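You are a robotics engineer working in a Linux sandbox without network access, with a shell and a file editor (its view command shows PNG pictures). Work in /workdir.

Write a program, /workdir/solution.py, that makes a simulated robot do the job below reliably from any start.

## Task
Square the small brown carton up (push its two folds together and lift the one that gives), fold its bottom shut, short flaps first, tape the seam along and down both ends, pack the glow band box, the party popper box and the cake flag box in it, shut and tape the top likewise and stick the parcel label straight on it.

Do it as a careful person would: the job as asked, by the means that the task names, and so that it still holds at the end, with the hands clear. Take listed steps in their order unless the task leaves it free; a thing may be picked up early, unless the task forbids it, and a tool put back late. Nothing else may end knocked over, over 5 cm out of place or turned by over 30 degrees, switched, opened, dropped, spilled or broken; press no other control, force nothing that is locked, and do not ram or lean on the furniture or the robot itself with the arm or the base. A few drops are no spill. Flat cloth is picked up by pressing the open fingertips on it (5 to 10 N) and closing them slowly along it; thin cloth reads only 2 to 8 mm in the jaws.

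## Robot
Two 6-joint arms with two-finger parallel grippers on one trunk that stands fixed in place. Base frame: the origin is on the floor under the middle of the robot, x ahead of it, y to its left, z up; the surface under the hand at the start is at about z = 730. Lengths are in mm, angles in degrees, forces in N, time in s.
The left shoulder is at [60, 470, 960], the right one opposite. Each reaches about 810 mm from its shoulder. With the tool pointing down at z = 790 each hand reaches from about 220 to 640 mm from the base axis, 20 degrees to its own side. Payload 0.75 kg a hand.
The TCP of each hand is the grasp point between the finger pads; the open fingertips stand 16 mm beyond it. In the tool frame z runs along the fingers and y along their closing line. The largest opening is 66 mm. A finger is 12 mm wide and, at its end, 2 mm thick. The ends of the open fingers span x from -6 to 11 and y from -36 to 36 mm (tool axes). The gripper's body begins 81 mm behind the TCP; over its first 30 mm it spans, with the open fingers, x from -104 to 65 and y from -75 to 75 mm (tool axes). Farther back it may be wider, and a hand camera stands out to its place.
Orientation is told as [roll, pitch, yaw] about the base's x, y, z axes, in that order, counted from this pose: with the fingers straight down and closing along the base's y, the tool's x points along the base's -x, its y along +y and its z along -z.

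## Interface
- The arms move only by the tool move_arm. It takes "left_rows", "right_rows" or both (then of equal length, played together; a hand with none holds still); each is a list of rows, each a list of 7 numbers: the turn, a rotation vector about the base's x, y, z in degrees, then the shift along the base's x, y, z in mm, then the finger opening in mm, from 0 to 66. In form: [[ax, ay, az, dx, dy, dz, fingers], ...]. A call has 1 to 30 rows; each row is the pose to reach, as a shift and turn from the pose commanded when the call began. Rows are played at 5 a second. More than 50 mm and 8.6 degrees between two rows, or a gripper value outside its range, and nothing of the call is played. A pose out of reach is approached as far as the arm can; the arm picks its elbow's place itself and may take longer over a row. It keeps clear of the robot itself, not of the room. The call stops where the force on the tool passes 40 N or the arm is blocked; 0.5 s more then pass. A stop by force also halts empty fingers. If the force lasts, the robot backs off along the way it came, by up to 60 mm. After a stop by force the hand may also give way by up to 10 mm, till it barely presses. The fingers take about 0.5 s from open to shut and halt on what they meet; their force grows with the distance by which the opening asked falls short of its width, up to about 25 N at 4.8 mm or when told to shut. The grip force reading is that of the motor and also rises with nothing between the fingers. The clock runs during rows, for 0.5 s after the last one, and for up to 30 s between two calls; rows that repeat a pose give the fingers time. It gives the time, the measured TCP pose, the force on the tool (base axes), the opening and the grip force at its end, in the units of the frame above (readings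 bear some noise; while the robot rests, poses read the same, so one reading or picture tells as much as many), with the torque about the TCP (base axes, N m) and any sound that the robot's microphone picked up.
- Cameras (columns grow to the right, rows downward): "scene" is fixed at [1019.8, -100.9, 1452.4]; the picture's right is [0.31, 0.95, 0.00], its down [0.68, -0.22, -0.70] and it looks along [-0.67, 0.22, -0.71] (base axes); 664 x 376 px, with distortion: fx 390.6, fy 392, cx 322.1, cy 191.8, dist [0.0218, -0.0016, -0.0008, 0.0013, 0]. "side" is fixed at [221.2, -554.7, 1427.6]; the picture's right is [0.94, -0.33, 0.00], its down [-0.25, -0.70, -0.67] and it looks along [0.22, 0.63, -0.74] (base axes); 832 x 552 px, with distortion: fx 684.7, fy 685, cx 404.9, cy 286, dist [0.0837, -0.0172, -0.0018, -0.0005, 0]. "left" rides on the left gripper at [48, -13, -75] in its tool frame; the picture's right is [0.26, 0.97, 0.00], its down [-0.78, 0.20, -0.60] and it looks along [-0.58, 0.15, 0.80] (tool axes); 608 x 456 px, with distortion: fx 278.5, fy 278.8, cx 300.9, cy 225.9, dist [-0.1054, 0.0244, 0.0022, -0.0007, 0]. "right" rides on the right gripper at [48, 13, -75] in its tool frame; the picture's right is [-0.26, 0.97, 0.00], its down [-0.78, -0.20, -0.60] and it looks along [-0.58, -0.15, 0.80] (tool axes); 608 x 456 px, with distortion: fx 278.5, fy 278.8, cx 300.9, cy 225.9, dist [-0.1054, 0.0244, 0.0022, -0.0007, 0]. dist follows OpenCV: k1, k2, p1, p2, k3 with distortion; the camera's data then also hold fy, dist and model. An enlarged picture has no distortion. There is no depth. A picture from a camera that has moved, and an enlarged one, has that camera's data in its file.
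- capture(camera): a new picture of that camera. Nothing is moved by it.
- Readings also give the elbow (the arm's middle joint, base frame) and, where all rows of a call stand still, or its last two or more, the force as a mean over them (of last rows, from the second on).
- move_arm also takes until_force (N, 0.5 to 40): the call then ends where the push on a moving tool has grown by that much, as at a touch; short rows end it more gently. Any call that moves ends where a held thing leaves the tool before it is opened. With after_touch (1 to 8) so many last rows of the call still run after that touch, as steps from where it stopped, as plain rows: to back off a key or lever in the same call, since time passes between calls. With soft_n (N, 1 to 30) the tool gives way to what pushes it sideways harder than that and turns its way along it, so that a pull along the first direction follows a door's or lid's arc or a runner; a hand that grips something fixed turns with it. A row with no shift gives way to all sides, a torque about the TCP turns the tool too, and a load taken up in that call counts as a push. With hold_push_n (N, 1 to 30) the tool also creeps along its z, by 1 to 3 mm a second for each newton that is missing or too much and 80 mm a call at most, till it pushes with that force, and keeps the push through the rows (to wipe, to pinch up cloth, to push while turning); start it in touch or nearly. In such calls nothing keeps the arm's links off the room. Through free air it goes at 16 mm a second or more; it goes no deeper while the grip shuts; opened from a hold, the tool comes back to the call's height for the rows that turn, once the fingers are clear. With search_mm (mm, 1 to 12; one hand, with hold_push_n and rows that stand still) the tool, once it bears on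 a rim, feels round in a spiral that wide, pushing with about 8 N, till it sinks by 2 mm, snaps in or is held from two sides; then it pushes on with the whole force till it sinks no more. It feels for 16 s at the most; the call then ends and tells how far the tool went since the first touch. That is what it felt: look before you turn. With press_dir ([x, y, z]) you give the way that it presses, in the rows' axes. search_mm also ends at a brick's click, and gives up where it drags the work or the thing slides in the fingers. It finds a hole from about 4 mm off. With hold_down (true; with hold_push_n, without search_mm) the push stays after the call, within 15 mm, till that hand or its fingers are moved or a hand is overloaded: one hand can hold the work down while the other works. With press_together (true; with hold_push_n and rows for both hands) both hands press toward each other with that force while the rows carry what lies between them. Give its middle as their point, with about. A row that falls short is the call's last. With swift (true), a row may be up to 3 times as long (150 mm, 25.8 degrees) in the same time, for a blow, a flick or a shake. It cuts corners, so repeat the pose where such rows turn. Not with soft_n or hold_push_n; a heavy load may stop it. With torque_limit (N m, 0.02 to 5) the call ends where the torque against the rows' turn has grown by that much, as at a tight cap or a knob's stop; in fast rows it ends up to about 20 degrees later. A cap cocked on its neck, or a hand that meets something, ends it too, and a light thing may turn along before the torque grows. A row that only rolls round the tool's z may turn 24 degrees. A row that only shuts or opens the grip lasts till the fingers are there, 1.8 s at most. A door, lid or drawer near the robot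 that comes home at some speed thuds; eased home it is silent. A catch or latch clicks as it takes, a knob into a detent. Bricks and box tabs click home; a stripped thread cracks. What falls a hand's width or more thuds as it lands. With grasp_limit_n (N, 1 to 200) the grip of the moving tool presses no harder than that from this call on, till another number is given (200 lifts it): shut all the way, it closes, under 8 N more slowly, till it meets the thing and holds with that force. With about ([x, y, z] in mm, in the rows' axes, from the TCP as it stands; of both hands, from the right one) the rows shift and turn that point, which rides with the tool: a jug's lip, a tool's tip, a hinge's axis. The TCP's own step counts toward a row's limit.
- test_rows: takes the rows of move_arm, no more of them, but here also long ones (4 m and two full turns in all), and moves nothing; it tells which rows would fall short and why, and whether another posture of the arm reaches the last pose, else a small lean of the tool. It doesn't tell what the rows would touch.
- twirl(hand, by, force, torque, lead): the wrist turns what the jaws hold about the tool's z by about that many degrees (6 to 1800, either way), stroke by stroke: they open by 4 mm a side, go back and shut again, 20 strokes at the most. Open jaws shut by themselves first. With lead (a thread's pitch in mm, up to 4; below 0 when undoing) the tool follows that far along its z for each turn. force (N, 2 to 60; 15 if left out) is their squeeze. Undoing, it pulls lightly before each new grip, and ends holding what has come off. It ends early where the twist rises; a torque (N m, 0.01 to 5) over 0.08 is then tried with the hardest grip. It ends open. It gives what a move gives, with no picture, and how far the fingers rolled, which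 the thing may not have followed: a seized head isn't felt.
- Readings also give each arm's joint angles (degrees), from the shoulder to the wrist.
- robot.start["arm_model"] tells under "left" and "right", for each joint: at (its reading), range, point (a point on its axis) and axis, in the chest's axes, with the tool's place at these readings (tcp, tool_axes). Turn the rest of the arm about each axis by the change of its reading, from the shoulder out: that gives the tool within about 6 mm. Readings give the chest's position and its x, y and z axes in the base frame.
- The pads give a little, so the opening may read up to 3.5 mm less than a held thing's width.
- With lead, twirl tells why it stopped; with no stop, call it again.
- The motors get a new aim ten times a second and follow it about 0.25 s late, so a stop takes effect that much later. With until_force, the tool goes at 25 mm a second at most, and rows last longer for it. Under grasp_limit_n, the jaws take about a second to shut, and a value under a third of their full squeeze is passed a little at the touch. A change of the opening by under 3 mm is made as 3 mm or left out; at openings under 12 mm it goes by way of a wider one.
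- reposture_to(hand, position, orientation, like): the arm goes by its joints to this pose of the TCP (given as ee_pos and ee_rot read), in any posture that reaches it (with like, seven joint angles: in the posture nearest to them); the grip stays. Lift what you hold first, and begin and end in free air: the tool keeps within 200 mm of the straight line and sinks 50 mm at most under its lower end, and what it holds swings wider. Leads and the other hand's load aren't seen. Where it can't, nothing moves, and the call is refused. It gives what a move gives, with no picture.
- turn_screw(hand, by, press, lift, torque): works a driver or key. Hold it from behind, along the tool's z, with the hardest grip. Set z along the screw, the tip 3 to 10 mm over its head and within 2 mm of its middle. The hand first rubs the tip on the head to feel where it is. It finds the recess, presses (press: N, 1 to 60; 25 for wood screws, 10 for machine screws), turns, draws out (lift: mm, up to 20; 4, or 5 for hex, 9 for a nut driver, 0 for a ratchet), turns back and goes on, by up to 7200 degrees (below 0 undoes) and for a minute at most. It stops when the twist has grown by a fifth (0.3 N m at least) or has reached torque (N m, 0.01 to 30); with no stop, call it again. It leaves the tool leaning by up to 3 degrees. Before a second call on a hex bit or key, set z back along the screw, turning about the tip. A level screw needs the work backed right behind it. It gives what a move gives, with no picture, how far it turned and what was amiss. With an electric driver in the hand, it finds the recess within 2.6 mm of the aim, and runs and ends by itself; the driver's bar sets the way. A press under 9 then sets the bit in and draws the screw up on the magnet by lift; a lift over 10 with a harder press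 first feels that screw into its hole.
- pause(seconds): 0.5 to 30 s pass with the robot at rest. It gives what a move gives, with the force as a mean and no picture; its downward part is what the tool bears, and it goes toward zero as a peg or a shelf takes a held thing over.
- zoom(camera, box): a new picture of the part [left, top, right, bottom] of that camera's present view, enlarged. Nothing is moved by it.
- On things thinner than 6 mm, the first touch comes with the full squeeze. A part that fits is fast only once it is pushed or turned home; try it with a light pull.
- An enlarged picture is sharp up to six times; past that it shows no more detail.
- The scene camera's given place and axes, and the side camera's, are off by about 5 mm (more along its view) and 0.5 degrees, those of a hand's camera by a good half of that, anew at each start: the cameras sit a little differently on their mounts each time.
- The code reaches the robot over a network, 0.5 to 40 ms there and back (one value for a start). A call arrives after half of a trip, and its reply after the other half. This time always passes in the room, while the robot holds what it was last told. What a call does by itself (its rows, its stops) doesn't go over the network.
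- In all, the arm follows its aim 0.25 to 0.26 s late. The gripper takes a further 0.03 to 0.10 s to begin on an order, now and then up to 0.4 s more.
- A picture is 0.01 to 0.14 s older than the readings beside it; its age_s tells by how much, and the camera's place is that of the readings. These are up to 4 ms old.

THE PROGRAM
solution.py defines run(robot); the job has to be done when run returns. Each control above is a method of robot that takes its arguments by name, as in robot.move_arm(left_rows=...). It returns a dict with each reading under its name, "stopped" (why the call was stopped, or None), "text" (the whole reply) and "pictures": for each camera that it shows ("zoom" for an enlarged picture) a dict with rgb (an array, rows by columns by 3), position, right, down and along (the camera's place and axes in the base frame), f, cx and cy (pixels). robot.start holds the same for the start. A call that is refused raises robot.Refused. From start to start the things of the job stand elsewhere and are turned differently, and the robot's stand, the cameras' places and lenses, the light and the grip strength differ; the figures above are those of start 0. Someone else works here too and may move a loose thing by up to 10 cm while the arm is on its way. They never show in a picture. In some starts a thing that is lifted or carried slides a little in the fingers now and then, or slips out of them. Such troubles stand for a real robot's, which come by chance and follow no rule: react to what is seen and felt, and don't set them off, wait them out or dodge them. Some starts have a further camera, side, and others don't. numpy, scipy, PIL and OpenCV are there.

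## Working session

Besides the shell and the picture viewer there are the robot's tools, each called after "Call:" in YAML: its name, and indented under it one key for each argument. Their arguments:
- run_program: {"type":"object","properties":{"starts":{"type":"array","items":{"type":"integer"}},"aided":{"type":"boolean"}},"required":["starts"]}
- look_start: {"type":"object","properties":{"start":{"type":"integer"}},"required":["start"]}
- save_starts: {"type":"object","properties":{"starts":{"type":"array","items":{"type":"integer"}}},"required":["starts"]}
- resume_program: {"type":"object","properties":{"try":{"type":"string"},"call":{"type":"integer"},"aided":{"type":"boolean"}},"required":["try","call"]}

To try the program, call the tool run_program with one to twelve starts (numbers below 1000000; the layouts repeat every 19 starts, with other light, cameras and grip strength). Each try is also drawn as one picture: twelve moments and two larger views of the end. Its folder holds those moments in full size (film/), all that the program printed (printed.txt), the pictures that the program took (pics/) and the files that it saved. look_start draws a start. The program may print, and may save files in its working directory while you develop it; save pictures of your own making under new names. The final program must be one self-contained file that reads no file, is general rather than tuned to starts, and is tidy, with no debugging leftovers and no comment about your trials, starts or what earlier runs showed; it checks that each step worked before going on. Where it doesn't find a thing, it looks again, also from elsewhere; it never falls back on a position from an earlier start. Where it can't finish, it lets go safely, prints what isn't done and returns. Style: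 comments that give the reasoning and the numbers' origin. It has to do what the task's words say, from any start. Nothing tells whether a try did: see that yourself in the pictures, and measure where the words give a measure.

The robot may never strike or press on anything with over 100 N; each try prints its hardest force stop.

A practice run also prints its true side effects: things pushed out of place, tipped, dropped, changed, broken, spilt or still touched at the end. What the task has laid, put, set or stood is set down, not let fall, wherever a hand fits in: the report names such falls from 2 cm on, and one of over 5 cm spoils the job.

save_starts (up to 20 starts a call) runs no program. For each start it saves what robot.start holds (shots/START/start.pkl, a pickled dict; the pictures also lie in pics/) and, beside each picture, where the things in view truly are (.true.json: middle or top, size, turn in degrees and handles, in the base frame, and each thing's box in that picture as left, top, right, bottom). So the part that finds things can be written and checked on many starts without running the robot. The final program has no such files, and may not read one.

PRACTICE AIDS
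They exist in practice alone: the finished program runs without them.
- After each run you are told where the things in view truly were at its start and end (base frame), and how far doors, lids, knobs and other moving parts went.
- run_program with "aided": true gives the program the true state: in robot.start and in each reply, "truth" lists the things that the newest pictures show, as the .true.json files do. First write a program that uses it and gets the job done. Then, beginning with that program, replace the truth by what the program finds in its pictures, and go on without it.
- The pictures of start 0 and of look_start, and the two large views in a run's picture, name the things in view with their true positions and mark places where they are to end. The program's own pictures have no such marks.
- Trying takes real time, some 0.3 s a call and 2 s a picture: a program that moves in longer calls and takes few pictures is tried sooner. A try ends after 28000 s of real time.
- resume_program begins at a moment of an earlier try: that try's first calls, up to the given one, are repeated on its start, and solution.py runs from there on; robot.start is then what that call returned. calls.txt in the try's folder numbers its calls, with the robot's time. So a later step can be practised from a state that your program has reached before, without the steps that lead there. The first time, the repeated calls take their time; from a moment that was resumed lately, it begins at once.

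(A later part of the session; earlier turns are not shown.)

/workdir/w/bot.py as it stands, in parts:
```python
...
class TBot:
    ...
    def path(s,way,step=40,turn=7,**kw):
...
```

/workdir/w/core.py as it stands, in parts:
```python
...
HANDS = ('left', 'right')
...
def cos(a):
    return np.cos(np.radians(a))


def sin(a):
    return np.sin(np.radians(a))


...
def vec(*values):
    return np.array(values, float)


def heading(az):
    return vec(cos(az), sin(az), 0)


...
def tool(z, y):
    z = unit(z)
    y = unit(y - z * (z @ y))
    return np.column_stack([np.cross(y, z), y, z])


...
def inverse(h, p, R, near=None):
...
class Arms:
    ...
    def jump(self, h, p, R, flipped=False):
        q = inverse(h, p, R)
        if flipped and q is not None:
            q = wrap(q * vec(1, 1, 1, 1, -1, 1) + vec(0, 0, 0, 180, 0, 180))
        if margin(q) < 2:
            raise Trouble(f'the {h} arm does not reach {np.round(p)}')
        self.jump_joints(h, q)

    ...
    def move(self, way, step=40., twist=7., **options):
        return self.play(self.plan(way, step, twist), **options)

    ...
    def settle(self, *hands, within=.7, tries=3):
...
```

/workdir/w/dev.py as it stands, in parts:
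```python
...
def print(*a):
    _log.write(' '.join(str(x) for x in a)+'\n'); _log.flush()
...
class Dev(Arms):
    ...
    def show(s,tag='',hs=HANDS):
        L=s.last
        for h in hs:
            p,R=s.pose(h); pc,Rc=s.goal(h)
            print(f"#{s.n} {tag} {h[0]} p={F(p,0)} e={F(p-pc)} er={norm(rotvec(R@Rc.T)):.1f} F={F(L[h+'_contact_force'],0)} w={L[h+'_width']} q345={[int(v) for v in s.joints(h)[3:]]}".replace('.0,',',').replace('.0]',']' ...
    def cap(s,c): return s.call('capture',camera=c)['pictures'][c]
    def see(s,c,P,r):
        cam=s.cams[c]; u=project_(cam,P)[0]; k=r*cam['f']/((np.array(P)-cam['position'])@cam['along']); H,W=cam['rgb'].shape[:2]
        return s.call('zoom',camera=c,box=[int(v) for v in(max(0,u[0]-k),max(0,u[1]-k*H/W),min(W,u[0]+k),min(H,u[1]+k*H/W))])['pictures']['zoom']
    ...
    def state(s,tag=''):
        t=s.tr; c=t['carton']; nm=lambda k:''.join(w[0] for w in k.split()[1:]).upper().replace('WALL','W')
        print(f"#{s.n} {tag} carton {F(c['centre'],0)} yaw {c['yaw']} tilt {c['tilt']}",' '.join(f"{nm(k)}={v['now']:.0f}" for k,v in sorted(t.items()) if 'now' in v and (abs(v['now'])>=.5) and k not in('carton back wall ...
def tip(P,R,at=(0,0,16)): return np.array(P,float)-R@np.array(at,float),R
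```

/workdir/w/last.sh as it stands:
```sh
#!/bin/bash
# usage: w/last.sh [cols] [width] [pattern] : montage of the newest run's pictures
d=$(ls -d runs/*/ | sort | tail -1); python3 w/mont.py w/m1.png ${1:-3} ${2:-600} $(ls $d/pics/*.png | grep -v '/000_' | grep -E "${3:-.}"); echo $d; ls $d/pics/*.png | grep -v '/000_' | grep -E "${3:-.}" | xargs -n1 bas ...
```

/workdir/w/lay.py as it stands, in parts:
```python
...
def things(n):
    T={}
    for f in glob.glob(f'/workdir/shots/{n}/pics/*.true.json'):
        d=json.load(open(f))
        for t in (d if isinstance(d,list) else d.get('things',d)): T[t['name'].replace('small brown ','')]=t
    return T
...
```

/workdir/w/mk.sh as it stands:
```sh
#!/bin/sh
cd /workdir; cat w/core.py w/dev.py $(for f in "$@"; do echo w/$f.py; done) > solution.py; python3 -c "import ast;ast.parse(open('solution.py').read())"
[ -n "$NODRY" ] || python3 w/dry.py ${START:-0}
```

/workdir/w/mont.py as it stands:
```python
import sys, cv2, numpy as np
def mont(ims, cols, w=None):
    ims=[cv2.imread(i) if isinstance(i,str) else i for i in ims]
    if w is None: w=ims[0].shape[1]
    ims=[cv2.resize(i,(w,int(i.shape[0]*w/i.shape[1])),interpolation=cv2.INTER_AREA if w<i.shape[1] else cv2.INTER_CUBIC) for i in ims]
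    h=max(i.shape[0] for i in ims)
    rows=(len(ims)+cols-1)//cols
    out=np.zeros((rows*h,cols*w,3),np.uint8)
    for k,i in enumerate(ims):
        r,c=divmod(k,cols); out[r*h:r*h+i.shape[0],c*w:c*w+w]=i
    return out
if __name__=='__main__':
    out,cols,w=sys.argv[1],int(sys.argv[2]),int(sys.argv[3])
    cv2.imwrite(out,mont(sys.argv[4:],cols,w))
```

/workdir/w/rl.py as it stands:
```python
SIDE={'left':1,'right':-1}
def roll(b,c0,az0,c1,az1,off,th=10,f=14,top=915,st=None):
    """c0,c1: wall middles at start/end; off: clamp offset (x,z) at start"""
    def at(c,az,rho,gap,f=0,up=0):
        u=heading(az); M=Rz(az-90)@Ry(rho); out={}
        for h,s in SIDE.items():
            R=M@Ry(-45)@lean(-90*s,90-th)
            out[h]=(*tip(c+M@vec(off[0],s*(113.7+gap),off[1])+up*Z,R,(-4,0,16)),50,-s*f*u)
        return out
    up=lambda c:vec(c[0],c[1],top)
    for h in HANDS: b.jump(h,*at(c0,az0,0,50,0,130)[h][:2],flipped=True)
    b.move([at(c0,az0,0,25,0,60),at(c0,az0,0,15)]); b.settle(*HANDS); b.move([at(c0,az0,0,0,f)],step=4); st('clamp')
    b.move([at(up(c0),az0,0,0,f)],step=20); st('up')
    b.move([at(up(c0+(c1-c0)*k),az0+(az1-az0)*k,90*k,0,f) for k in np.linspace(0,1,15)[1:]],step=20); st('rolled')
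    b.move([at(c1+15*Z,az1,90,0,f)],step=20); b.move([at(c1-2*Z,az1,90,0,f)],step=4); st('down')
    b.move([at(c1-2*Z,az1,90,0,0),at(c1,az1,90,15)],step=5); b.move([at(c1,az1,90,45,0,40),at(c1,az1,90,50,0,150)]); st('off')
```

Call:
resume_program:
  try: "025_start0"
  call: 47
  aided: true

```text
start 0: the program ran to its end; ended at 93 s after 20 calls; force stops 0; side effects: none; picture: runs/031_start0/film.png
truly, at the start (base frame, mm): small brown carton middle [415.0, 80.0, 732.0], turned -111.0 degrees; glow band box middle [407.0, -246.0, 757.0], turned -5.0 degrees; small brown carton inside top [373.0, 96.0, 808.0], turned -111.0 degrees; party popper box middle [438.0, 362.0, 760.0], turned -93.0 degrees; cake flag box middle [353.0, 366.0, 755.0], turned -93.0 degrees; parcel label middle [553.0, 355.0, 814.0], turned -93.0 degrees; small brown carton back wall middle [361.0, -60.0, 741.0], turned to 178.0 degrees (shut 90.0, open 0.0); small brown carton right wall middle [348.0, -93.0, 734.0], turned to 2.0 degrees (shut 90.0, open 0.0); small brown carton back bottom flap middle [278.0, -28.0, 741.0], turned to 0.0 degrees (shut 90.0, open 0.0); small brown carton back top flap middle [444.0, -92.0, 741.0], turned to 0.0 degrees (shut 90.0, open 0.0); small brown carton right bottom flap middle [269.0, -62.0, 734.0], turned to -0.0 degrees (shut 90.0, open 0.0); small brown carton right top flap middle [427.0, -124.0, 734.0], turned to -0.0 degrees (shut 90.0, open 0.0); order board middle [478.0, 360.0, 734.0], turned -93.0 degrees; label feeder middle [579.0, 354.0, 776.0], turned -93.0 degrees; yellow birthday t-shirt middle [400.0, 619.0, 758.0], its own corners (two of the hem, then the upper outer ends) [[337.0, 637.0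, 732.0], [366.0, 550.0, 732.0], [396.0, 523.0, 731.0], [356.0, 701.0, 731.0]], the middle of its top edge [500.0, 598.0, 732.0], 20% lying open; small brown carton front bottom flap middle [332.0, 112.0, 732.0], turned to 0.0 degrees (shut 90.0, open 0.0)
truly, at the end (base frame, mm): small brown carton middle [320.0, 25.0, 856.0], turned -88.0 degrees; glow band box middle [407.0, -246.0, 757.0], turned -5.0 degrees; small brown carton inside top [397.0, 28.0, 901.0], turned -88.0 degrees; party popper box middle [438.0, 362.0, 760.0], turned -93.0 degrees; cake flag box middle [353.0, 366.0, 755.0], turned -93.0 degrees; parcel label middle [553.0, 355.0, 814.0], turned -93.0 degrees; small brown carton right bottom flap middle [401.0, -87.0, 941.0], turned to -0.0 degrees (shut 90.0, open 0.0); small brown carton left bottom flap middle [393.0, 136.0, 941.0], turned to -0.0 degrees (shut 90.0, open 0.0); small brown carton right wall middle [401.0, -87.0, 856.0], turned to 87.4 degrees (shut 90.0, open 0.0); small brown carton left wall middle [393.0, 136.0, 856.0], turned to 87.4 degrees (shut 90.0, open 0.0); small brown carton back bottom flap middle [474.0, 24.0, 945.0], turned to 0.0 degrees (shut 90.0, open 0.0); small brown carton front bottom flap middle [320.0, 25.0, 945.0], turned to 0.2 degrees (shut 90.0, open 0.0); small brown carton back wall middle [474.0, 24.0, 856.0], turned to 92.6 degrees (shut 90.0, open 0.0); small brown carton left top flap middle [393.0, 136.0, 772.0], turned to -0.0 degrees (shut 90.0, open 0.0); small brown carton right top flap middle [401.0, -87.0, 772.0], turned to -0.0 degrees (shut 90.0, open 0.0); small brown carton back top flap middle [474.0, 24.0, 768.0], turned to 0.7 degrees (shut 90.0, open 0.0)
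truly, parts that move: small brown carton back wall turns from 90 (shut) to 0 (open) degrees: 178 at the start, 90.2 to 178 on the way, 92.6 at the end; small brown carton right wall turns from 90 (shut) to 0 (open) degrees: 2 at the start, 2 to 89.8 on the way, 87.4 at the end; small brown carton back bottom flap turns from 90 (shut) to 0 (open) degrees: 0 at the start, 0 to 0 on the way, 0 at the end; small brown carton back top flap turns from 90 (shut) to 0 (open) degrees: 0 at the start, 0 to 2.4 on the way, 0.7 at the end; small brown carton right bottom flap turns from 90 (shut) to 0 (open) degrees: -0 at the start, -0 to -0 on the way, -0 at the end; small brown carton right top flap turns from 90 (shut) to 0 (open) degrees: -0 at the start, -0 to -0 on the way, -0 at the end; small brown carton front bottom flap turns from 90 (shut) to 0 (open) degrees: 0 at the start, 0 to 0.2 on the way, 0.2 at the end; small brown carton left wall turns from 90 (shut) to 0 (open) degrees: 89.2 at the start, 87.4 to 89.8 on the way, 87.4 at the end
```

```bash
cd /workdir; cat $(ls -d runs/*/ | sort | tail -1)log.txt; w/last.sh 3 500 'scene|side'
```

```text
#56 clamp carton [400.0, -5.0, 732.0] yaw -91.0 tilt 0 LW=90 RW=90
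#56 clamp l p=[387,123,843] e=[-2.3,0.4,0.1] er=0.5 F=[-6,17,6] w=50.0 q345=[-63,-73,-27]
#56 clamp r p=[381,-138,843] e=[0.8,-0.6,0.1] er=0.6 F=[-6,-16,7] w=50.0 q345=[-58,-73,-31]
#58 up carton [396.0, -3.0, 833.0] yaw -91.0 tilt 1 LW=88 RW=88
#58 up l p=[384,122,943] e=[-5.2,-0.1,-5.8] er=1.5 F=[1,12,-7] w=50.0 q345=[-68,-66,-11]
#58 up r p=[380,-139,946] e=[-0.2,-1.2,-2.9] er=1.2 F=[2,-12,-6] w=50.0 q345=[-63,-65,-14]
#60 rolled carton [317.0, 22.0, 905.0] yaw -88.0 tilt 90 LW=88 RW=88
#60 rolled l p=[429,150,925] e=[-5,0.3,-1.3] er=0.9 F=[-9,11,3] w=50.0 q345=[-87,-78,87]
#60 rolled r p=[433,-111,925] e=[-1.4,-0.7,-1] er=1.0 F=[-10,-12,2] w=50.0 q345=[-84,-74,90]
#63 down carton [323.0, 24.0, 856.0] yaw -88.0 tilt 90 BTF=2 LW=88 RW=88
#63 down l p=[436,151,876] e=[2.2,0.9,9.5] er=1.2 F=[-8,16,12] w=48.8 q345=[-85,-79,80]
#63 down r p=[438,-111,873] e=[4.3,-0.9,6.4] er=0.6 F=[-9,-17,9] w=49.2 q345=[-81,-75,82]
#66 off carton [320.0, 25.0, 856.0] yaw -88.0 tilt 90 BTF=1 LW=87 RW=87
#66 off l p=[428,202,1015] e=[-5.7,1.8,-3.2] er=1.0 F=[-1,-2,-5] w=50.0 q345=[-94,-83,99]
#66 off r p=[433,-161,1016] e=[-1.6,-0.7,-2.8] er=1.2 F=[-2,0,-5] w=50.0 q345=[-91,-78,101]
runs/031_start0/
072_scene.png 074_scene.png 076_scene.png 079_scene.png 082_scene.png 083_side.png 
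```

View /workdir/w/m1.png

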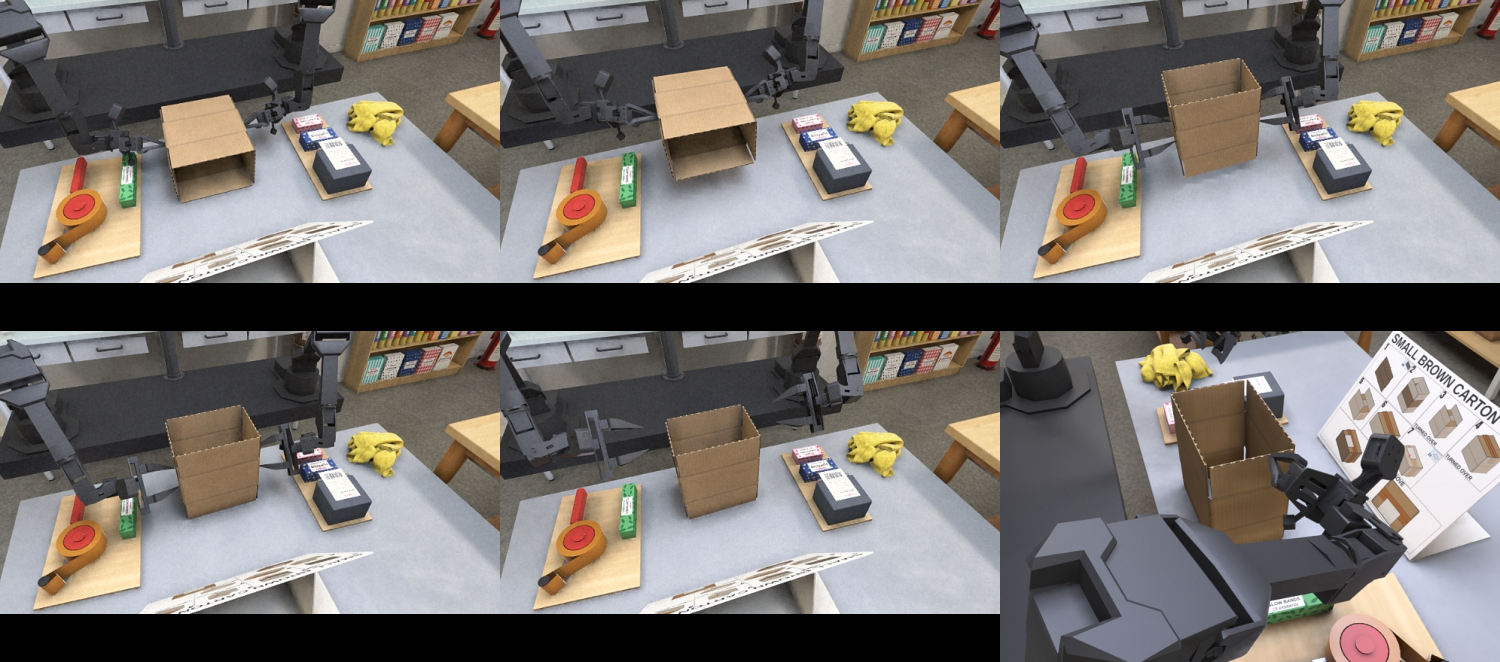

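```bash
cd /workdir
cat w/gunlib.py; echo; cat w/e4.py; echo; cat w/e5.py; ls runs/007_start0/pics runs/008_start0/pics runs/009_start0/pics runs/010_start0/pics | grep png | tr '\n' ' '; python3 -c "
import sys; sys.path.insert(0,'w'); import lay,json
for n in (0,1,2,3):
  T=lay.things(n)
  for k,t in T.items():
    if 'gun' in k or 'tape' in k: print(n,json.dumps({a:b for a,b in t.items() if a!='box'}))
"
```

```text
ROLLER=np.array([143,-53,0.])
def inhand(beta=48,o=(51.5,-18.5,41)):
    c,s=np.cos(np.radians(beta)),np.sin(np.radians(beta)); return np.array(o,float),np.array([[c,0,s],[0,-1,0],[s,0,-c]]).T
def gunR(az,al):
    d=Rz(az)[:,0]; Z=np.array([0,0,1.]); c,s=np.cos(np.radians(al)),np.sin(np.radians(al)); x=-(c*d+s*Z); y=-s*d+c*Z
    return np.column_stack([x,y,np.cross(x,y)])
def guntool(P,az,al,ih=None):
    o,Q=ih or inhand(); R=gunR(az,al)@Q.T; return np.array(P,float)-R@(o+Q@ROLLER),R
def roller(b,ih=None):
    o,Q=ih or inhand(); p,R=b.pose('right'); return p+R@(o+Q@ROLLER)
def gun(b,tag):
    b.cap('right'); t=b.tr['red tape gun']; p,R=b.pose('right'); d=R.T@(np.array(t['centre'])-t['handles'][0])
    print(f'#{b.n}',tag,'roller',F(roller(b)),'F',F(b.force('right')),'foot',t['foot_top_z'][0],'c',F(R.T@(t['centre']-p)),'beta',F(np.degrees(np.arctan2(d[2],d[0]))),'yw',F(np.degrees(np.arctan2(-d[1],np.hypot(d[0],d[2])))),b.last['right_width'],[l for l in b.last['text'].split('\n') if 'ound' in l or 'hear' in l])

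def gun(b,tag):
    b.cap('right'); t=b.tr['red tape gun']; p,R=b.pose('right'); d=R.T@unit(np.array(t['centre'])-t['handles'][0])
    print(tag,{k:t[k] for k in t if k not in('name','size')},'in hand c',F(R.T@(t['centre']-p)),'h',F(R.T@(t['handles'][0]-p)),'beta',F(np.degrees(np.arctan2(d[2],d[0]))))
def run(robot):
    b=TBot(robot); h='right'; A=Rz(-5); G=np.array([454,-370,768.])
    P=G+A@[-56,-18,-5]; R=A@R0@Rz(-179.9)
    b.jump(h,P+[0,0,150],A@R0@Rz(-90)); b.go(h,None,R); b.go(h,P+[0,0,30],g=50); b.go(h,P); b.show('at',[h])
    b.go(h,g=0); b.go(h); b.show('shut',[h]); gun(b,'shut')
    N=G+A@[150,-18,-29]
    for a in (20,40,55,70):
        b.go(h,N+A@Ry(a)@A.T@(P-N)+[0,0,20],step=15); b.show('up',[h]); gun(b,f'up{a}')
    b.see('side',b.pose(h)[0]-[0,0,40],260);b.see('scene',b.pose(h)[0]-[0,0,40],260)
    b.by(h,[-60,0,40]); b.wait(3); gun(b,'wait')
    b.go(h,[400,-250,1030],lean(30,0,-90)); b.go(h,None,lean(30,45,0)); b.show('turned',[h]); gun(b,'turned');b.see('side',b.pose(h)[0]-[0,0,40],260); b.see('scene',b.pose(h)[0]-[0,0,40],260)

def run(robot):
    b=TBot(robot,resume=('007_start0',25)); h='right'; az=100; d=Rz(az)[:,0]; ih=inhand(47.5,(53,-13,39))
    P=np.array([380,-140,755.])
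    b.go(h,*guntool(P+[0,0,60],az,45,ih)); b.go(h,*guntool(P+[0,0,10],az,45,ih)); gun(b,'above')
    for z in (0,-6,-12,-18): b.go(h,*guntool(P+[0,0,z],az,45,ih)); gun(b,f'z{z}'); print(b.tr['red tape gun'])
    b.see('scene',P+[0,20,20],100);b.see('side',P+[0,20,20],100)
    for s in (20,50,100):
        b.go(h,*guntool(P+[0,0,-18]+s*d,az,45,ih),step=8); gun(b,f's{s}')
    b.see('scene',P+[0,40,30],150)
    b.go(h,*guntool(P+[0,0,40]+100*d,az,45,ih),step=8); gun(b,f'up'); b.see('scene',P+[0,40,30],150); b.state()
000_left.png 000_right.png 000_scene.png 000_side.png 008_right.png 011_right.png 013_right.png 015_right.png 017_right.png 018_zoom.png 019_zoom.png 023_right.png 027_right.png 028_zoom.png 029_zoom.png 030_zoom.png 034_right.png 036_right.png 038_right.png 040_right.png 041_zoom.png 043_right.png 046_right.png 048_right.png 049_zoom.png 051_right.png 052_zoom.png 031_zoom.png 034_right.png 036_right.png 038_right.png 041_right.png 043_right.png 044_zoom.png 045_zoom.png 047_right.png 049_right.png 000_left.png 000_right.png 000_scene.png 000_side.png 006_scene.png 008_scene.png 010_scene.png 012_scene.png 014_scene.png 016_scene.png 018_scene.png 020_scene.png 022_scene.png 024_scene.png 026_scene.png 028_scene.png 032_scene.png 
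```

```bash
cd /workdir; python3 w/mont.py w/m1.png 3 600 runs/007_start0/pics/0{18,19,28,29}_zoom.png runs/008_start0/pics/0{41,49}_zoom.png runs/009_start0/pics/0{44,45}_zoom.png runs/008_start0/pics/048_right.png
```

```text
(no output)
```

View /workdir/w/m1.png

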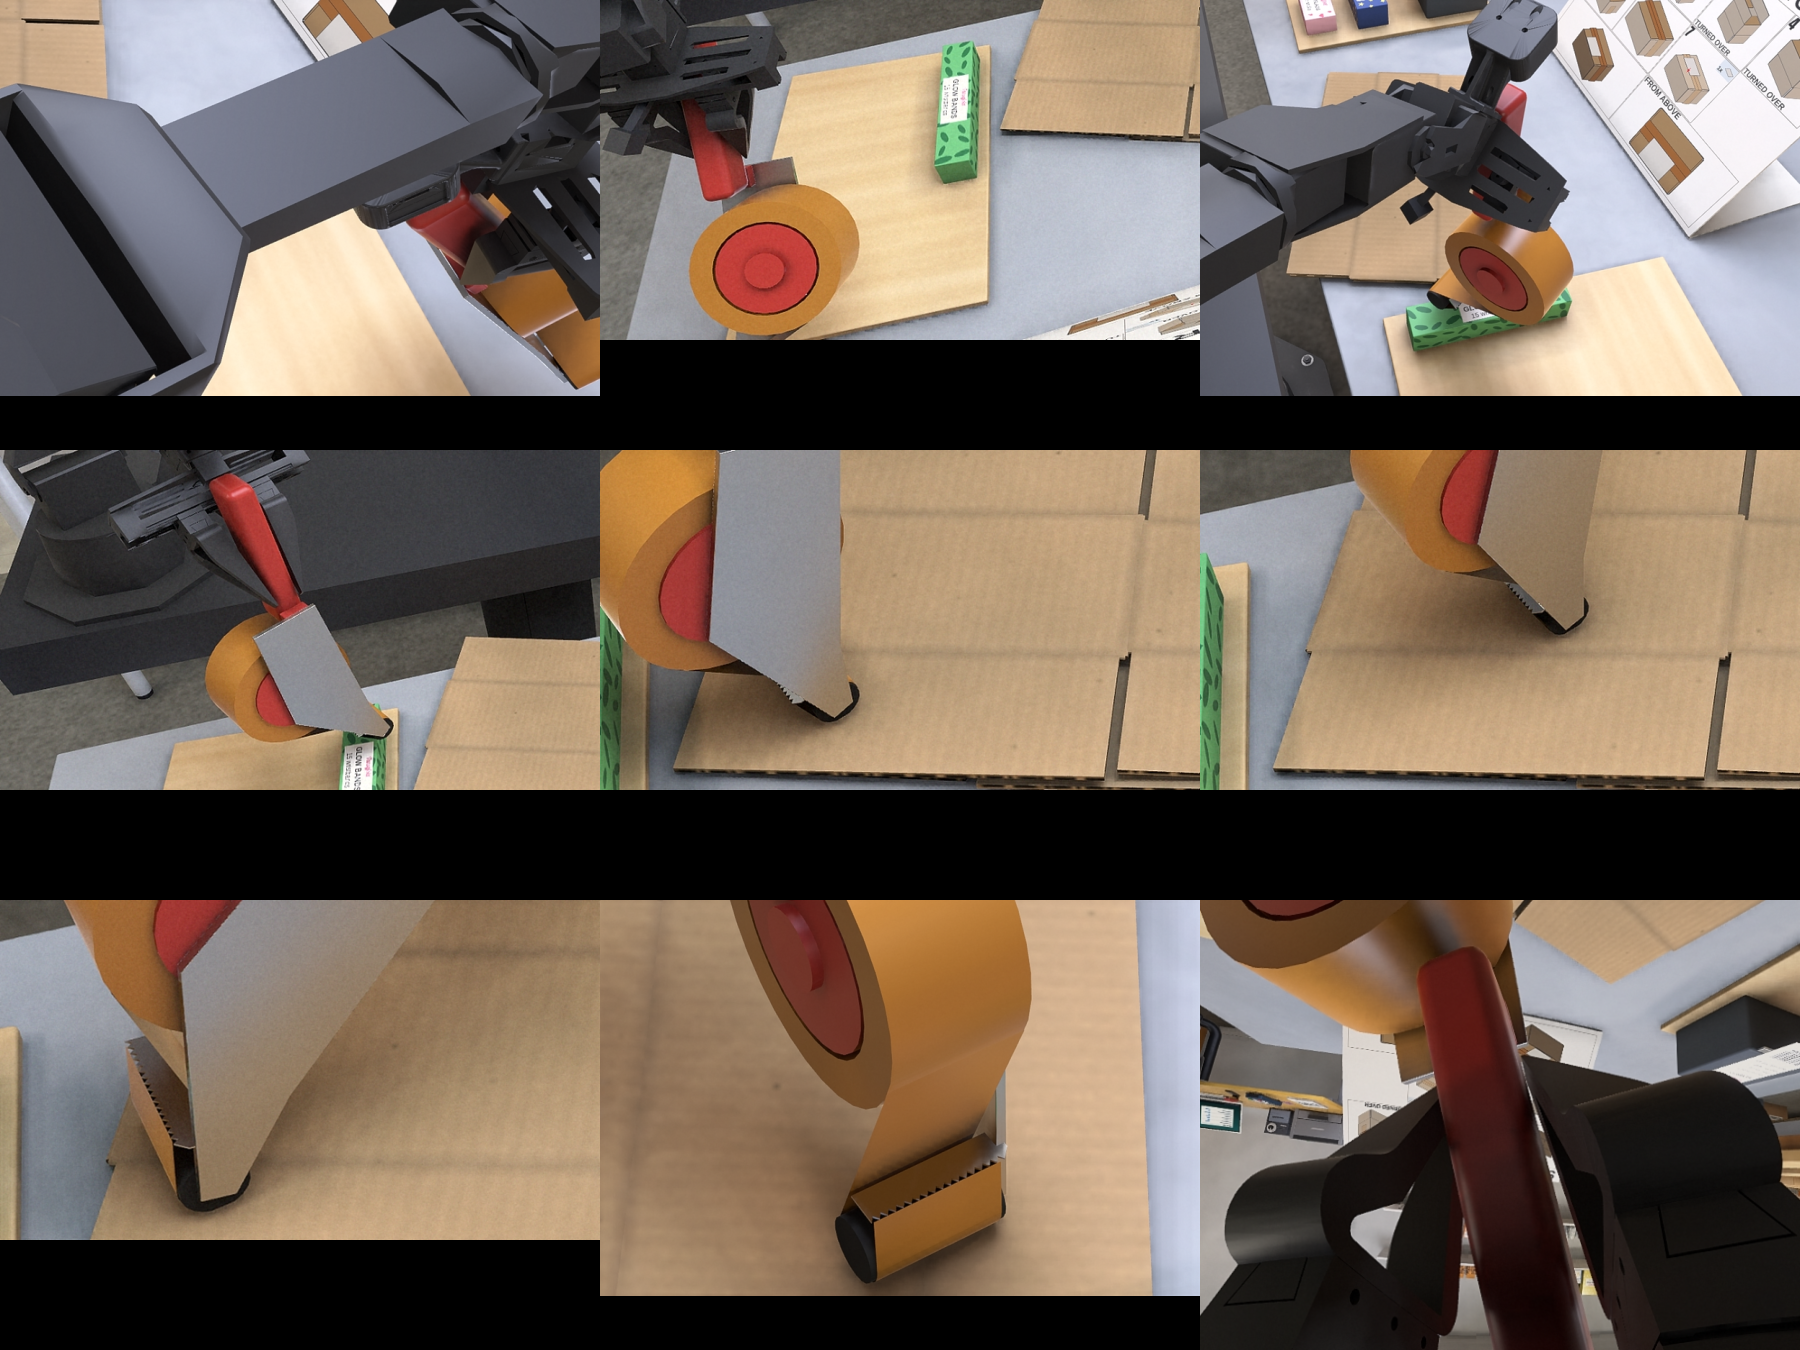

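```bash
cd /workdir; cat > w/fl.py <<'E'
def fold_short(b,c,az,st):
    u=heading(az); v=heading(az-90); H=c[2]+46.2
    def at(a,r,out=0,up=0,l=15):
        W={}
        for h,s in SIDE.items():
            R=tool(-s*sin(l)*u-cos(l)*Z,u)      # D405 on the far side
            P=vec(c[0],c[1],H)+s*u*(111.7+out-r*sin(a)+1.75*cos(a))+Z*(up+r*cos(a)+1.75*sin(a))
            W[h]=(*tip(P,R,(0,-s*35,16)),66)
        return W
    for h in HANDS: b.jump(h,*at(0,55,25,70)[h][:2])
    b.move([at(0,55,25,70),at(0,55,15)]); b.settle(*HANDS)
    for A in((0,15,30),(45,60),(75,90),(105,120),(135,)):
        b.move([at(a,np.interp(a,[0,60],[55,38]),l=np.interp(a,[60,135],[15,22])) for a in A],step=8); st(A[-1])
    b.move([at(a,38,l=20) for a in(120,100,80,60)]+[at(30,70,20,60)],step=15); st('off')
E
cat > w/e18.py <<'E'
def run(robot):
    b=Dev(robot,resume=('031_start0',66))
    def st(t): b.see('scene',vec(400,20,920),300); b.state(t); b.show(t)
    fold_short(b,vec(397,25,856),92,st); b.cap('side')
E
w/mk.sh rl fl e18
```

```text
dry ok 16
```

Call:
resume_program:
  try: "031_start0"
  call: 66
  aided: true

```text
start 0: the program ran to its end; ended at 116 s after 19 calls; force stops 0; side effects: none; picture: runs/032_start0/film.png
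truly, at the start (base frame, mm): small brown carton middle [415.0, 80.0, 732.0], turned -111.0 degrees; glow band box middle [407.0, -246.0, 757.0], turned -5.0 degrees; small brown carton inside top [373.0, 96.0, 808.0], turned -111.0 degrees; party popper box middle [438.0, 362.0, 760.0], turned -93.0 degrees; cake flag box middle [353.0, 366.0, 755.0], turned -93.0 degrees; parcel label middle [553.0, 355.0, 814.0], turned -93.0 degrees; small brown carton back wall middle [361.0, -60.0, 741.0], turned to 178.0 degrees (shut 90.0, open 0.0); small brown carton right wall middle [348.0, -93.0, 734.0], turned to 2.0 degrees (shut 90.0, open 0.0); small brown carton back bottom flap middle [278.0, -28.0, 741.0], turned to 0.0 degrees (shut 90.0, open 0.0); small brown carton back top flap middle [444.0, -92.0, 741.0], turned to 0.0 degrees (shut 90.0, open 0.0); small brown carton right bottom flap middle [269.0, -62.0, 734.0], turned to -0.0 degrees (shut 90.0, open 0.0); small brown carton right top flap middle [427.0, -124.0, 734.0], turned to -0.0 degrees (shut 90.0, open 0.0); order board middle [478.0, 360.0, 734.0], turned -93.0 degrees; label feeder middle [579.0, 354.0, 776.0], turned -93.0 degrees; yellow birthday t-shirt middle [400.0, 619.0, 758.0], its own corners (two of the hem, then the upper outer ends) [[337.0, 637.0, 732.0], [366.0, 550.0, 732.0], [396.0, 523.0, 731.0], [356.0, 701.0, 731.0]], the middle of its top edge [500.0, 598.0, 732.0], 20% lying open; small brown carton front bottom flap middle [332.0, 112.0, 732.0], turned to 0.0 degrees (shut 90.0, open 0.0)
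truly, at the end (base frame, mm): small brown carton middle [319.0, 26.0, 856.0], turned -88.0 degrees; glow band box middle [407.0, -246.0, 757.0], turned -5.0 degrees; small brown carton inside top [396.0, 30.0, 901.0], turned -88.0 degrees; party popper box middle [438.0, 362.0, 760.0], turned -93.0 degrees; cake flag box middle [353.0, 366.0, 755.0], turned -93.0 degrees; parcel label middle [553.0, 355.0, 814.0], turned -93.0 degrees; small brown carton right bottom flap middle [400.0, -51.0, 921.0], turned to 63.0 degrees (shut 90.0, open 0.0); small brown carton left bottom flap middle [391.0, 104.0, 919.0], turned to 65.5 degrees (shut 90.0, open 0.0); small brown carton left wall middle [391.0, 139.0, 856.0], turned to 87.8 degrees (shut 90.0, open 0.0); small brown carton back bottom flap middle [473.0, 27.0, 945.0], turned to 0.0 degrees (shut 90.0, open 0.0); small brown carton right wall middle [400.0, -85.0, 856.0], turned to 87.8 degrees (shut 90.0, open 0.0); small brown carton front bottom flap middle [319.0, 26.0, 945.0], turned to 0.2 degrees (shut 90.0, open 0.0); small brown carton back wall middle [473.0, 27.0, 856.0], turned to 92.2 degrees (shut 90.0, open 0.0); small brown carton left top flap middle [391.0, 139.0, 772.0], turned to -0.0 degrees (shut 90.0, open 0.0); small brown carton right top flap middle [400.0, -85.0, 772.0], turned to -0.0 degrees (shut 90.0, open 0.0); small brown carton front top flap middle [320.0, 27.0, 768.0], turned to 2.0 degrees (shut 90.0, open 0.0)
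truly, parts that move: small brown carton back wall turns from 90 (shut) to 0 (open) degrees: 178 at the start, 90.2 to 178 on the way, 92.2 at the end; small brown carton right wall turns from 90 (shut) to 0 (open) degrees: 2 at the start, 2 to 89.8 on the way, 87.8 at the end; small brown carton back bottom flap turns from 90 (shut) to 0 (open) degrees: 0 at the start, 0 to 0 on the way, 0 at the end; small brown carton back top flap turns from 90 (shut) to 0 (open) degrees: 0 at the start, 0 to 2.4 on the way, 0.7 at the end; small brown carton right bottom flap turns from 90 (shut) to 0 (open) degrees: -0 at the start, -0 to 124.3 on the way, 63 at the end; small brown carton right top flap turns from 90 (shut) to 0 (open) degrees: -0 at the start, -0 to -0 on the way, -0 at the end; small brown carton front bottom flap turns from 90 (shut) to 0 (open) degrees: 0 at the start, 0 to 0.2 on the way, 0.2 at the end; small brown carton left wall turns from 90 (shut) to 0 (open) degrees: 89.2 at the start, 87.4 to 89.8 on the way, 87.8 at the end
```

```bash
cd /workdir; cat $(ls -d runs/*/ | sort | tail -1)log.txt; w/last.sh 3 500 'zoom|side'
```

```text
#74 30 carton [323.0, 27.0, 856.0] yaw -88.0 tilt 90 BTF=1 LBF=25 LW=88 RBF=25 RW=88
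#74 30 l p=[396,154,956] e=[3.7,1.5,6.8] er=0.8 F=[-8,10,4] w=65.5 q345=[12,63,36]
#74 30 r p=[406,-108,958] e=[4.9,-4.9,7.9] er=0.9 F=[-8,-11,3] w=65.5 q345=[11,67,36]
#76 60 carton [321.0, 27.0, 856.0] yaw -88.0 tilt 90 BTF=1 FTF=1 LBF=52 LW=88 RBF=53 RW=88
#76 60 l p=[394,142,937] e=[1.5,-0.8,8.2] er=1.2 F=[3,0,9] w=66.0 q345=[12,60,36]
#76 60 r p=[404,-94,939] e=[2.6,-1.2,9.7] er=1.2 F=[4,1,10] w=66.0 q345=[12,64,37]
#78 90 carton [320.0, 27.0, 856.0] yaw -88.0 tilt 90 BTF=1 FTF=2 LBF=83 LW=88 RBF=80 RW=88
#78 90 l p=[394,133,915] e=[0.7,-3.8,6.1] er=1.1 F=[2,-3,8] w=66.0 q345=[16,54,33]
#78 90 r p=[403,-85,918] e=[2.4,1.8,9.7] er=1.2 F=[3,4,8] w=66.0 q345=[15,59,34]
#80 120 carton [319.0, 27.0, 856.0] yaw -88.0 tilt 90 BTF=1 FTF=2 LBF=112 LW=88 RBF=112 RW=88
#80 120 l p=[392,136,894] e=[-0.8,-4.8,6.9] er=0.9 F=[2,-4,7] w=66.0 q345=[21,48,28]
#80 120 r p=[402,-88,895] e=[0.7,3,7.2] er=0.9 F=[4,7,7] w=66.0 q345=[19,53,30]
#82 135 carton [318.0, 27.0, 856.0] yaw -88.0 tilt 90 BTF=1 FTF=3 LBF=129 LW=88 RBF=124 RW=88
#82 135 l p=[391,142,883] e=[-1.5,-4.6,5] er=0.8 F=[3,-6,4] w=66.0 q345=[23,45,25]
#82 135 r p=[401,-92,886] e=[-0.4,4.8,7.6] er=1.1 F=[10,12,1] w=66.0 q345=[22,50,26]
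#84 off carton [319.0, 26.0, 856.0] yaw -88.0 tilt 90 BTF=1 FTF=2 LBF=66 LW=88 RBF=63 RW=88
#84 off l p=[392,162,1030] e=[-0.1,0.9,-0.1] er=0.6 F=[1,-1,-5] w=66.0 q345=[11,76,38]
#84 off r p=[404,-114,1033] e=[2,-2.5,2.5] er=0.9 F=[-2,-1,-6] w=66.0 q345=[10,81,39]
runs/032_start0/
095_zoom.png 097_zoom.png 099_zoom.png 102_zoom.png 104_zoom.png 106_zoom.png 107_side.png 
```

View /workdir/w/m1.png

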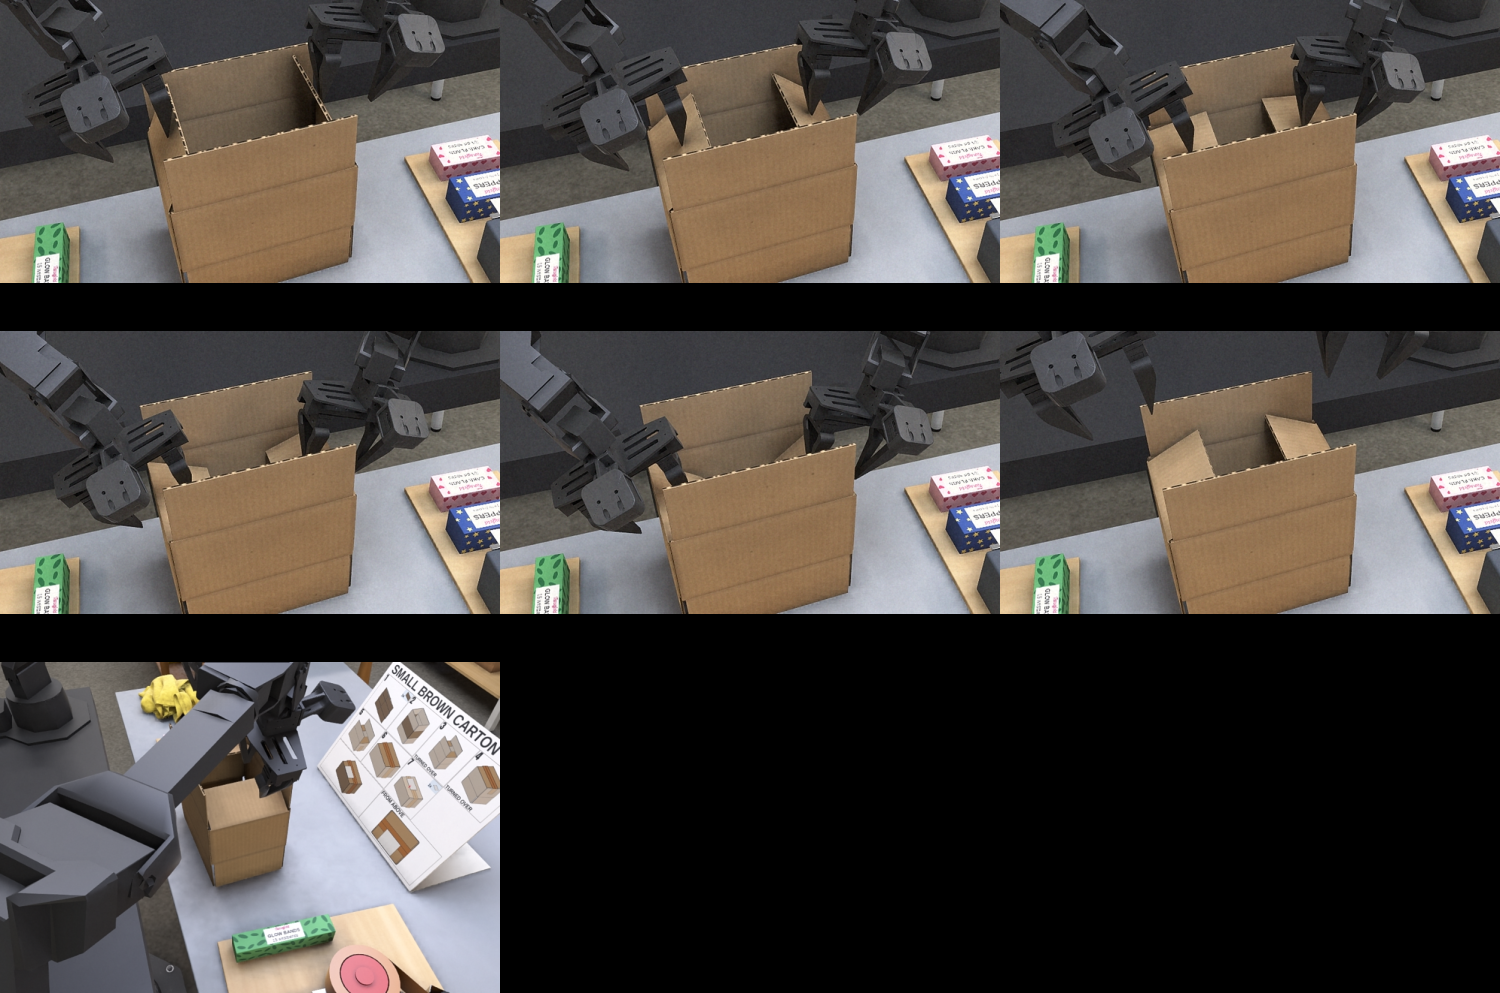

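```bash
cd /workdir
cat >> w/fl.py <<'E'
def swivel(b,c0,az0,c1,az1,st,h='right'):
    def at(k,up,g):
        az=az0+k*(az1-az0); c=c0+k*(c1-c0); v=heading(az-90)
        return {h:(c-76.7*v+(126-28+up)*Z,tool(-Z,v),g)}
    b.jump(h,*at(0,80,50)[h][:2]); b.move([at(0,50,50),at(0,0,50)],step=20); b.move([at(0,0,0)]); b.move([at(0,0,0)]); st('grip')
    b.move([at(k,3,0) for k in np.linspace(0,1,9)],step=15,twist=4); b.move([at(1,-1,0)]); b.settle(h); b.move([at(1,-1,40)]); b.move([at(1,80,40)]); st('turned')
def fold_long(b,c,az,st):
    v=heading(az-90); H=c[2]+50.3
    def at(a,r,out=0,up=0,f=0):
        W={}; l=np.interp(a,[30,80],[15,28])
        for h,s in SIDE.items():
            R=tool(-s*sin(l)*v-cos(l)*Z,v); n=s*v*cos(a)+Z*sin(a)
            P=vec(c[0],c[1],H)+s*v*(76.7+out-r*sin(a))+Z*(up+r*cos(a))+1.75*n
            W[h]=(*tip(P,R,(0,-s*35,16)),66,-f*n)
        return W
    for h in HANDS: b.jump(h,*at(0,55,25,70)[h][:2])
    b.move([at(0,55,25,70),at(0,55,15)]); b.settle(*HANDS)
    for A in((0,15,30),(45,60),(75,90)):
        b.move([at(a,np.interp(a,[0,60],[55,48]),f=np.interp(a,[0,40,90],[2,7,14])) for a in A],step=8); st(A[-1])
    b.move([at(90,48,f=22)]); st('press')
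    b.move([at(a,48) for a in(80,60,40)]+[at(20,70,20,60)],step=15); st('off')
E
cat > w/e18.py <<'E'
def run(robot):
    b=Dev(robot,resume=('032_start0',84))
    def st(t): b.see('scene',vec(400,20,920),300); b.state(t); b.show(t)
    swivel(b,vec(396,27,856),92,vec(400,-10,856),152,st)
    t=b.tr['carton']; az=t['yaw']+180+(0 if t['yaw']<0 else -360); c=vec(*t['centre'])+76.7*heading(az-90) if az>100 else vec(400,-10,856); az=max(az,140)
    print(c,az); fold_long(b,c,az,st); b.cap('side')
E
w/mk.sh rl fl e18
```

```text
  File "solution.py", line 369, in run
    swivel(b,vec(396,27,856),92,vec(400,-10,856),152,st)
    ~~~~~~^^^^^^^^^^^^^^^^^^^^^^^^^^^^^^^^^^^^^^^^^^^^^^
  File "solution.py", line 349, in swivel
    b.jump(h,*at(0,80,50)[h][:2]); b.move([at(0,50,50),at(0,0,50)],step=20); b.move([at(0,0,0)]); b.move([at(0,0,0)]); st('grip')
    ~~~~~~^^^^^^^^^^^^^^^^^^^^^^^
  File "solution.py", line 183, in jump
    raise Trouble(f'the {h} arm does not reach {np.round(p)}')
Trouble: the right arm does not reach [ 319.   24. 1034.]
```

```bash
cd /workdir; python3 - <<'E'
exec(open('/workdir/w/core.py').read())
for az in (92,152):
  v=heading(az-90)
  for s in (1,-1): print(az,s,inverse('right',vec(400,10,1030)-77*v,tool(-Z,s*v)).round(),inverse('left',vec(400,10,1000)+120*v,tool(-Z,s*v)).round())
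E
```

```text
Traceback (most recent call last):
  File "<stdin>", line 4, in <module>
AttributeError: 'NoneType' object has no attribute 'round'
```

```bash
cd /workdir; python3 - <<'E'
s=open('w/fl.py').read()
s=s.replace("return {h:(c-76.7*v+(126-28+up)*Z,tool(-Z,v),g)}","u=heading(az); return {h:(c-76.7*v-45*u+(126-24+up)*Z,tool(sin(25)*u-cos(25)*Z,-v),g)}")
s=s.replace("b.move([at(1,80,40)]); st('turned')","b.move([at(1,60,40)]); st('turned')").replace("b.jump(h,*at(0,80,50)[h][:2])","b.jump(h,*at(0,80,50)[h][:2])")
a,c=s.split('def fold_long'); c=c.replace("at(0,55,25,70)","at(0,55,25,50)").replace("at(20,70,20,60)","at(20,70,30,30)").replace("[30,80],[15,28]","[30,80],[19,28]")
open('w/fl.py','w').write(a+'def fold_long'+c)
E
w/mk.sh rl fl e18
```

```text
  File "solution.py", line 371, in run
    print(c,az); fold_long(b,c,az,st); b.cap('side')
                 ~~~~~~~~~^^^^^^^^^^^
  File "solution.py", line 360, in fold_long
    for h in HANDS: b.jump(h,*at(0,55,25,50)[h][:2])
                    ~~~~~~^^^^^^^^^^^^^^^^^^^^^^^^^^
  File "solution.py", line 183, in jump
    raise Trouble(f'the {h} arm does not reach {np.round(p)}')
Trouble: the left arm does not reach [ 491.   99. 1015.]
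```

```bash
cd /workdir; sed -i 's/\[30,80\],\[19,28\]/[30,80],[24,28]/' w/fl.py; sed -i 's/vec(400,-10,856)/vec(375,0,856)/g; s/az=max(az,140)/az=max(az,150)/' w/e18.py; w/mk.sh rl fl e18
```

```text
dry ok 24
```

Call:
resume_program:
  try: "032_start0"
  call: 84
  aided: true

```text
start 0: the program ran to its end; ended at 149 s after 30 calls; force stops 5, the hardest at 53 N; side effects: ship carton back bottom is still touched; ship carton front bottom is still touched; picture: runs/033_start0/film.png
truly, at the start (base frame, mm): small brown carton middle [415.0, 80.0, 732.0], turned -111.0 degrees; glow band box middle [407.0, -246.0, 757.0], turned -5.0 degrees; small brown carton inside top [373.0, 96.0, 808.0], turned -111.0 degrees; party popper box middle [438.0, 362.0, 760.0], turned -93.0 degrees; cake flag box middle [353.0, 366.0, 755.0], turned -93.0 degrees; parcel label middle [553.0, 355.0, 814.0], turned -93.0 degrees; small brown carton back wall middle [361.0, -60.0, 741.0], turned to 178.0 degrees (shut 90.0, open 0.0); small brown carton right wall middle [348.0, -93.0, 734.0], turned to 2.0 degrees (shut 90.0, open 0.0); small brown carton back bottom flap middle [278.0, -28.0, 741.0], turned to 0.0 degrees (shut 90.0, open 0.0); small brown carton back top flap middle [444.0, -92.0, 741.0], turned to 0.0 degrees (shut 90.0, open 0.0); small brown carton right bottom flap middle [269.0, -62.0, 734.0], turned to -0.0 degrees (shut 90.0, open 0.0); small brown carton right top flap middle [427.0, -124.0, 734.0], turned to -0.0 degrees (shut 90.0, open 0.0); order board middle [478.0, 360.0, 734.0], turned -93.0 degrees; label feeder middle [579.0, 354.0, 776.0], turned -93.0 degrees; yellow birthday t-shirt middle [400.0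, 619.0, 758.0], its own corners (two of the hem, then the upper outer ends) [[337.0, 637.0, 732.0], [366.0, 550.0, 732.0], [396.0, 523.0, 731.0], [356.0, 701.0, 731.0]], the middle of its top edge [500.0, 598.0, 732.0], 20% lying open; small brown carton front bottom flap middle [332.0, 112.0, 732.0], turned to 0.0 degrees (shut 90.0, open 0.0)
truly, at the end (base frame, mm): small brown carton middle [361.0, -37.0, 856.0], turned -37.0 degrees; glow band box middle [407.0, -246.0, 757.0], turned -5.0 degrees; small brown carton inside top [408.0, 25.0, 900.0], turned -37.0 degrees; party popper box middle [438.0, 362.0, 760.0], turned -93.0 degrees; cake flag box middle [353.0, 366.0, 755.0], turned -93.0 degrees; parcel label middle [553.0, 355.0, 814.0], turned -93.0 degrees; small brown carton front bottom flap middle [365.0, -32.0, 945.0], turned to 5.9 degrees (shut 90.0, open 0.0); small brown carton back bottom flap middle [452.0, 84.0, 942.0], turned to 5.9 degrees (shut 90.0, open 0.0); small brown carton back wall middle [454.0, 86.0, 854.0], turned to 90.1 degrees (shut 90.0, open 0.0); small brown carton left bottom flap middle [346.0, 72.0, 919.0], turned to 63.8 degrees (shut 90.0, open 0.0); small brown carton right bottom flap middle [470.0, -21.0, 919.0], turned to 63.6 degrees (shut 90.0, open 0.0); small brown carton left wall middle [318.0, 92.0, 855.0], turned to 89.9 degrees (shut 90.0, open 0.0); small brown carton right wall middle [497.0, -42.0, 855.0], turned to 89.9 degrees (shut 90.0, open 0.0); small brown carton front top flap middle [360.0, -39.0, 768.0], turned to -1.8 degrees (shut 90.0, open 0.0); small brown carton back top flap middle [446.0, 76.0, 766.0], turned to 16.0 degrees (shut 90.0, open 0.0); small brown carton right top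 flap middle [496.0, -44.0, 770.0], turned to -0.0 degrees (shut 90.0, open 0.0)
truly, parts that move: small brown carton back wall turns from 90 (shut) to 0 (open) degrees: 178 at the start, 90.1 to 178 on the way, 90.1 at the end; small brown carton right wall turns from 90 (shut) to 0 (open) degrees: 2 at the start, 2 to 89.9 on the way, 89.9 at the end; small brown carton back bottom flap turns from 90 (shut) to 0 (open) degrees: 0 at the start, 0 to 5.9 on the way, 5.9 at the end; small brown carton back top flap turns from 90 (shut) to 0 (open) degrees: 0 at the start, -0.2 to 16 on the way, 16 at the end; small brown carton right bottom flap turns from 90 (shut) to 0 (open) degrees: -0 at the start, -0 to 125 on the way, 63.6 at the end; small brown carton right top flap turns from 90 (shut) to 0 (open) degrees: -0 at the start, -0 to -0 on the way, -0 at the end; small brown carton front bottom flap turns from 90 (shut) to 0 (open) degrees: 0 at the start, -0.5 to 5.9 on the way, 5.9 at the end; small brown carton left bottom flap turns from 90 (shut) to 0 (open) degrees: -0 at the start, -0 to 125.7 on the way, 63.8 at the end
```

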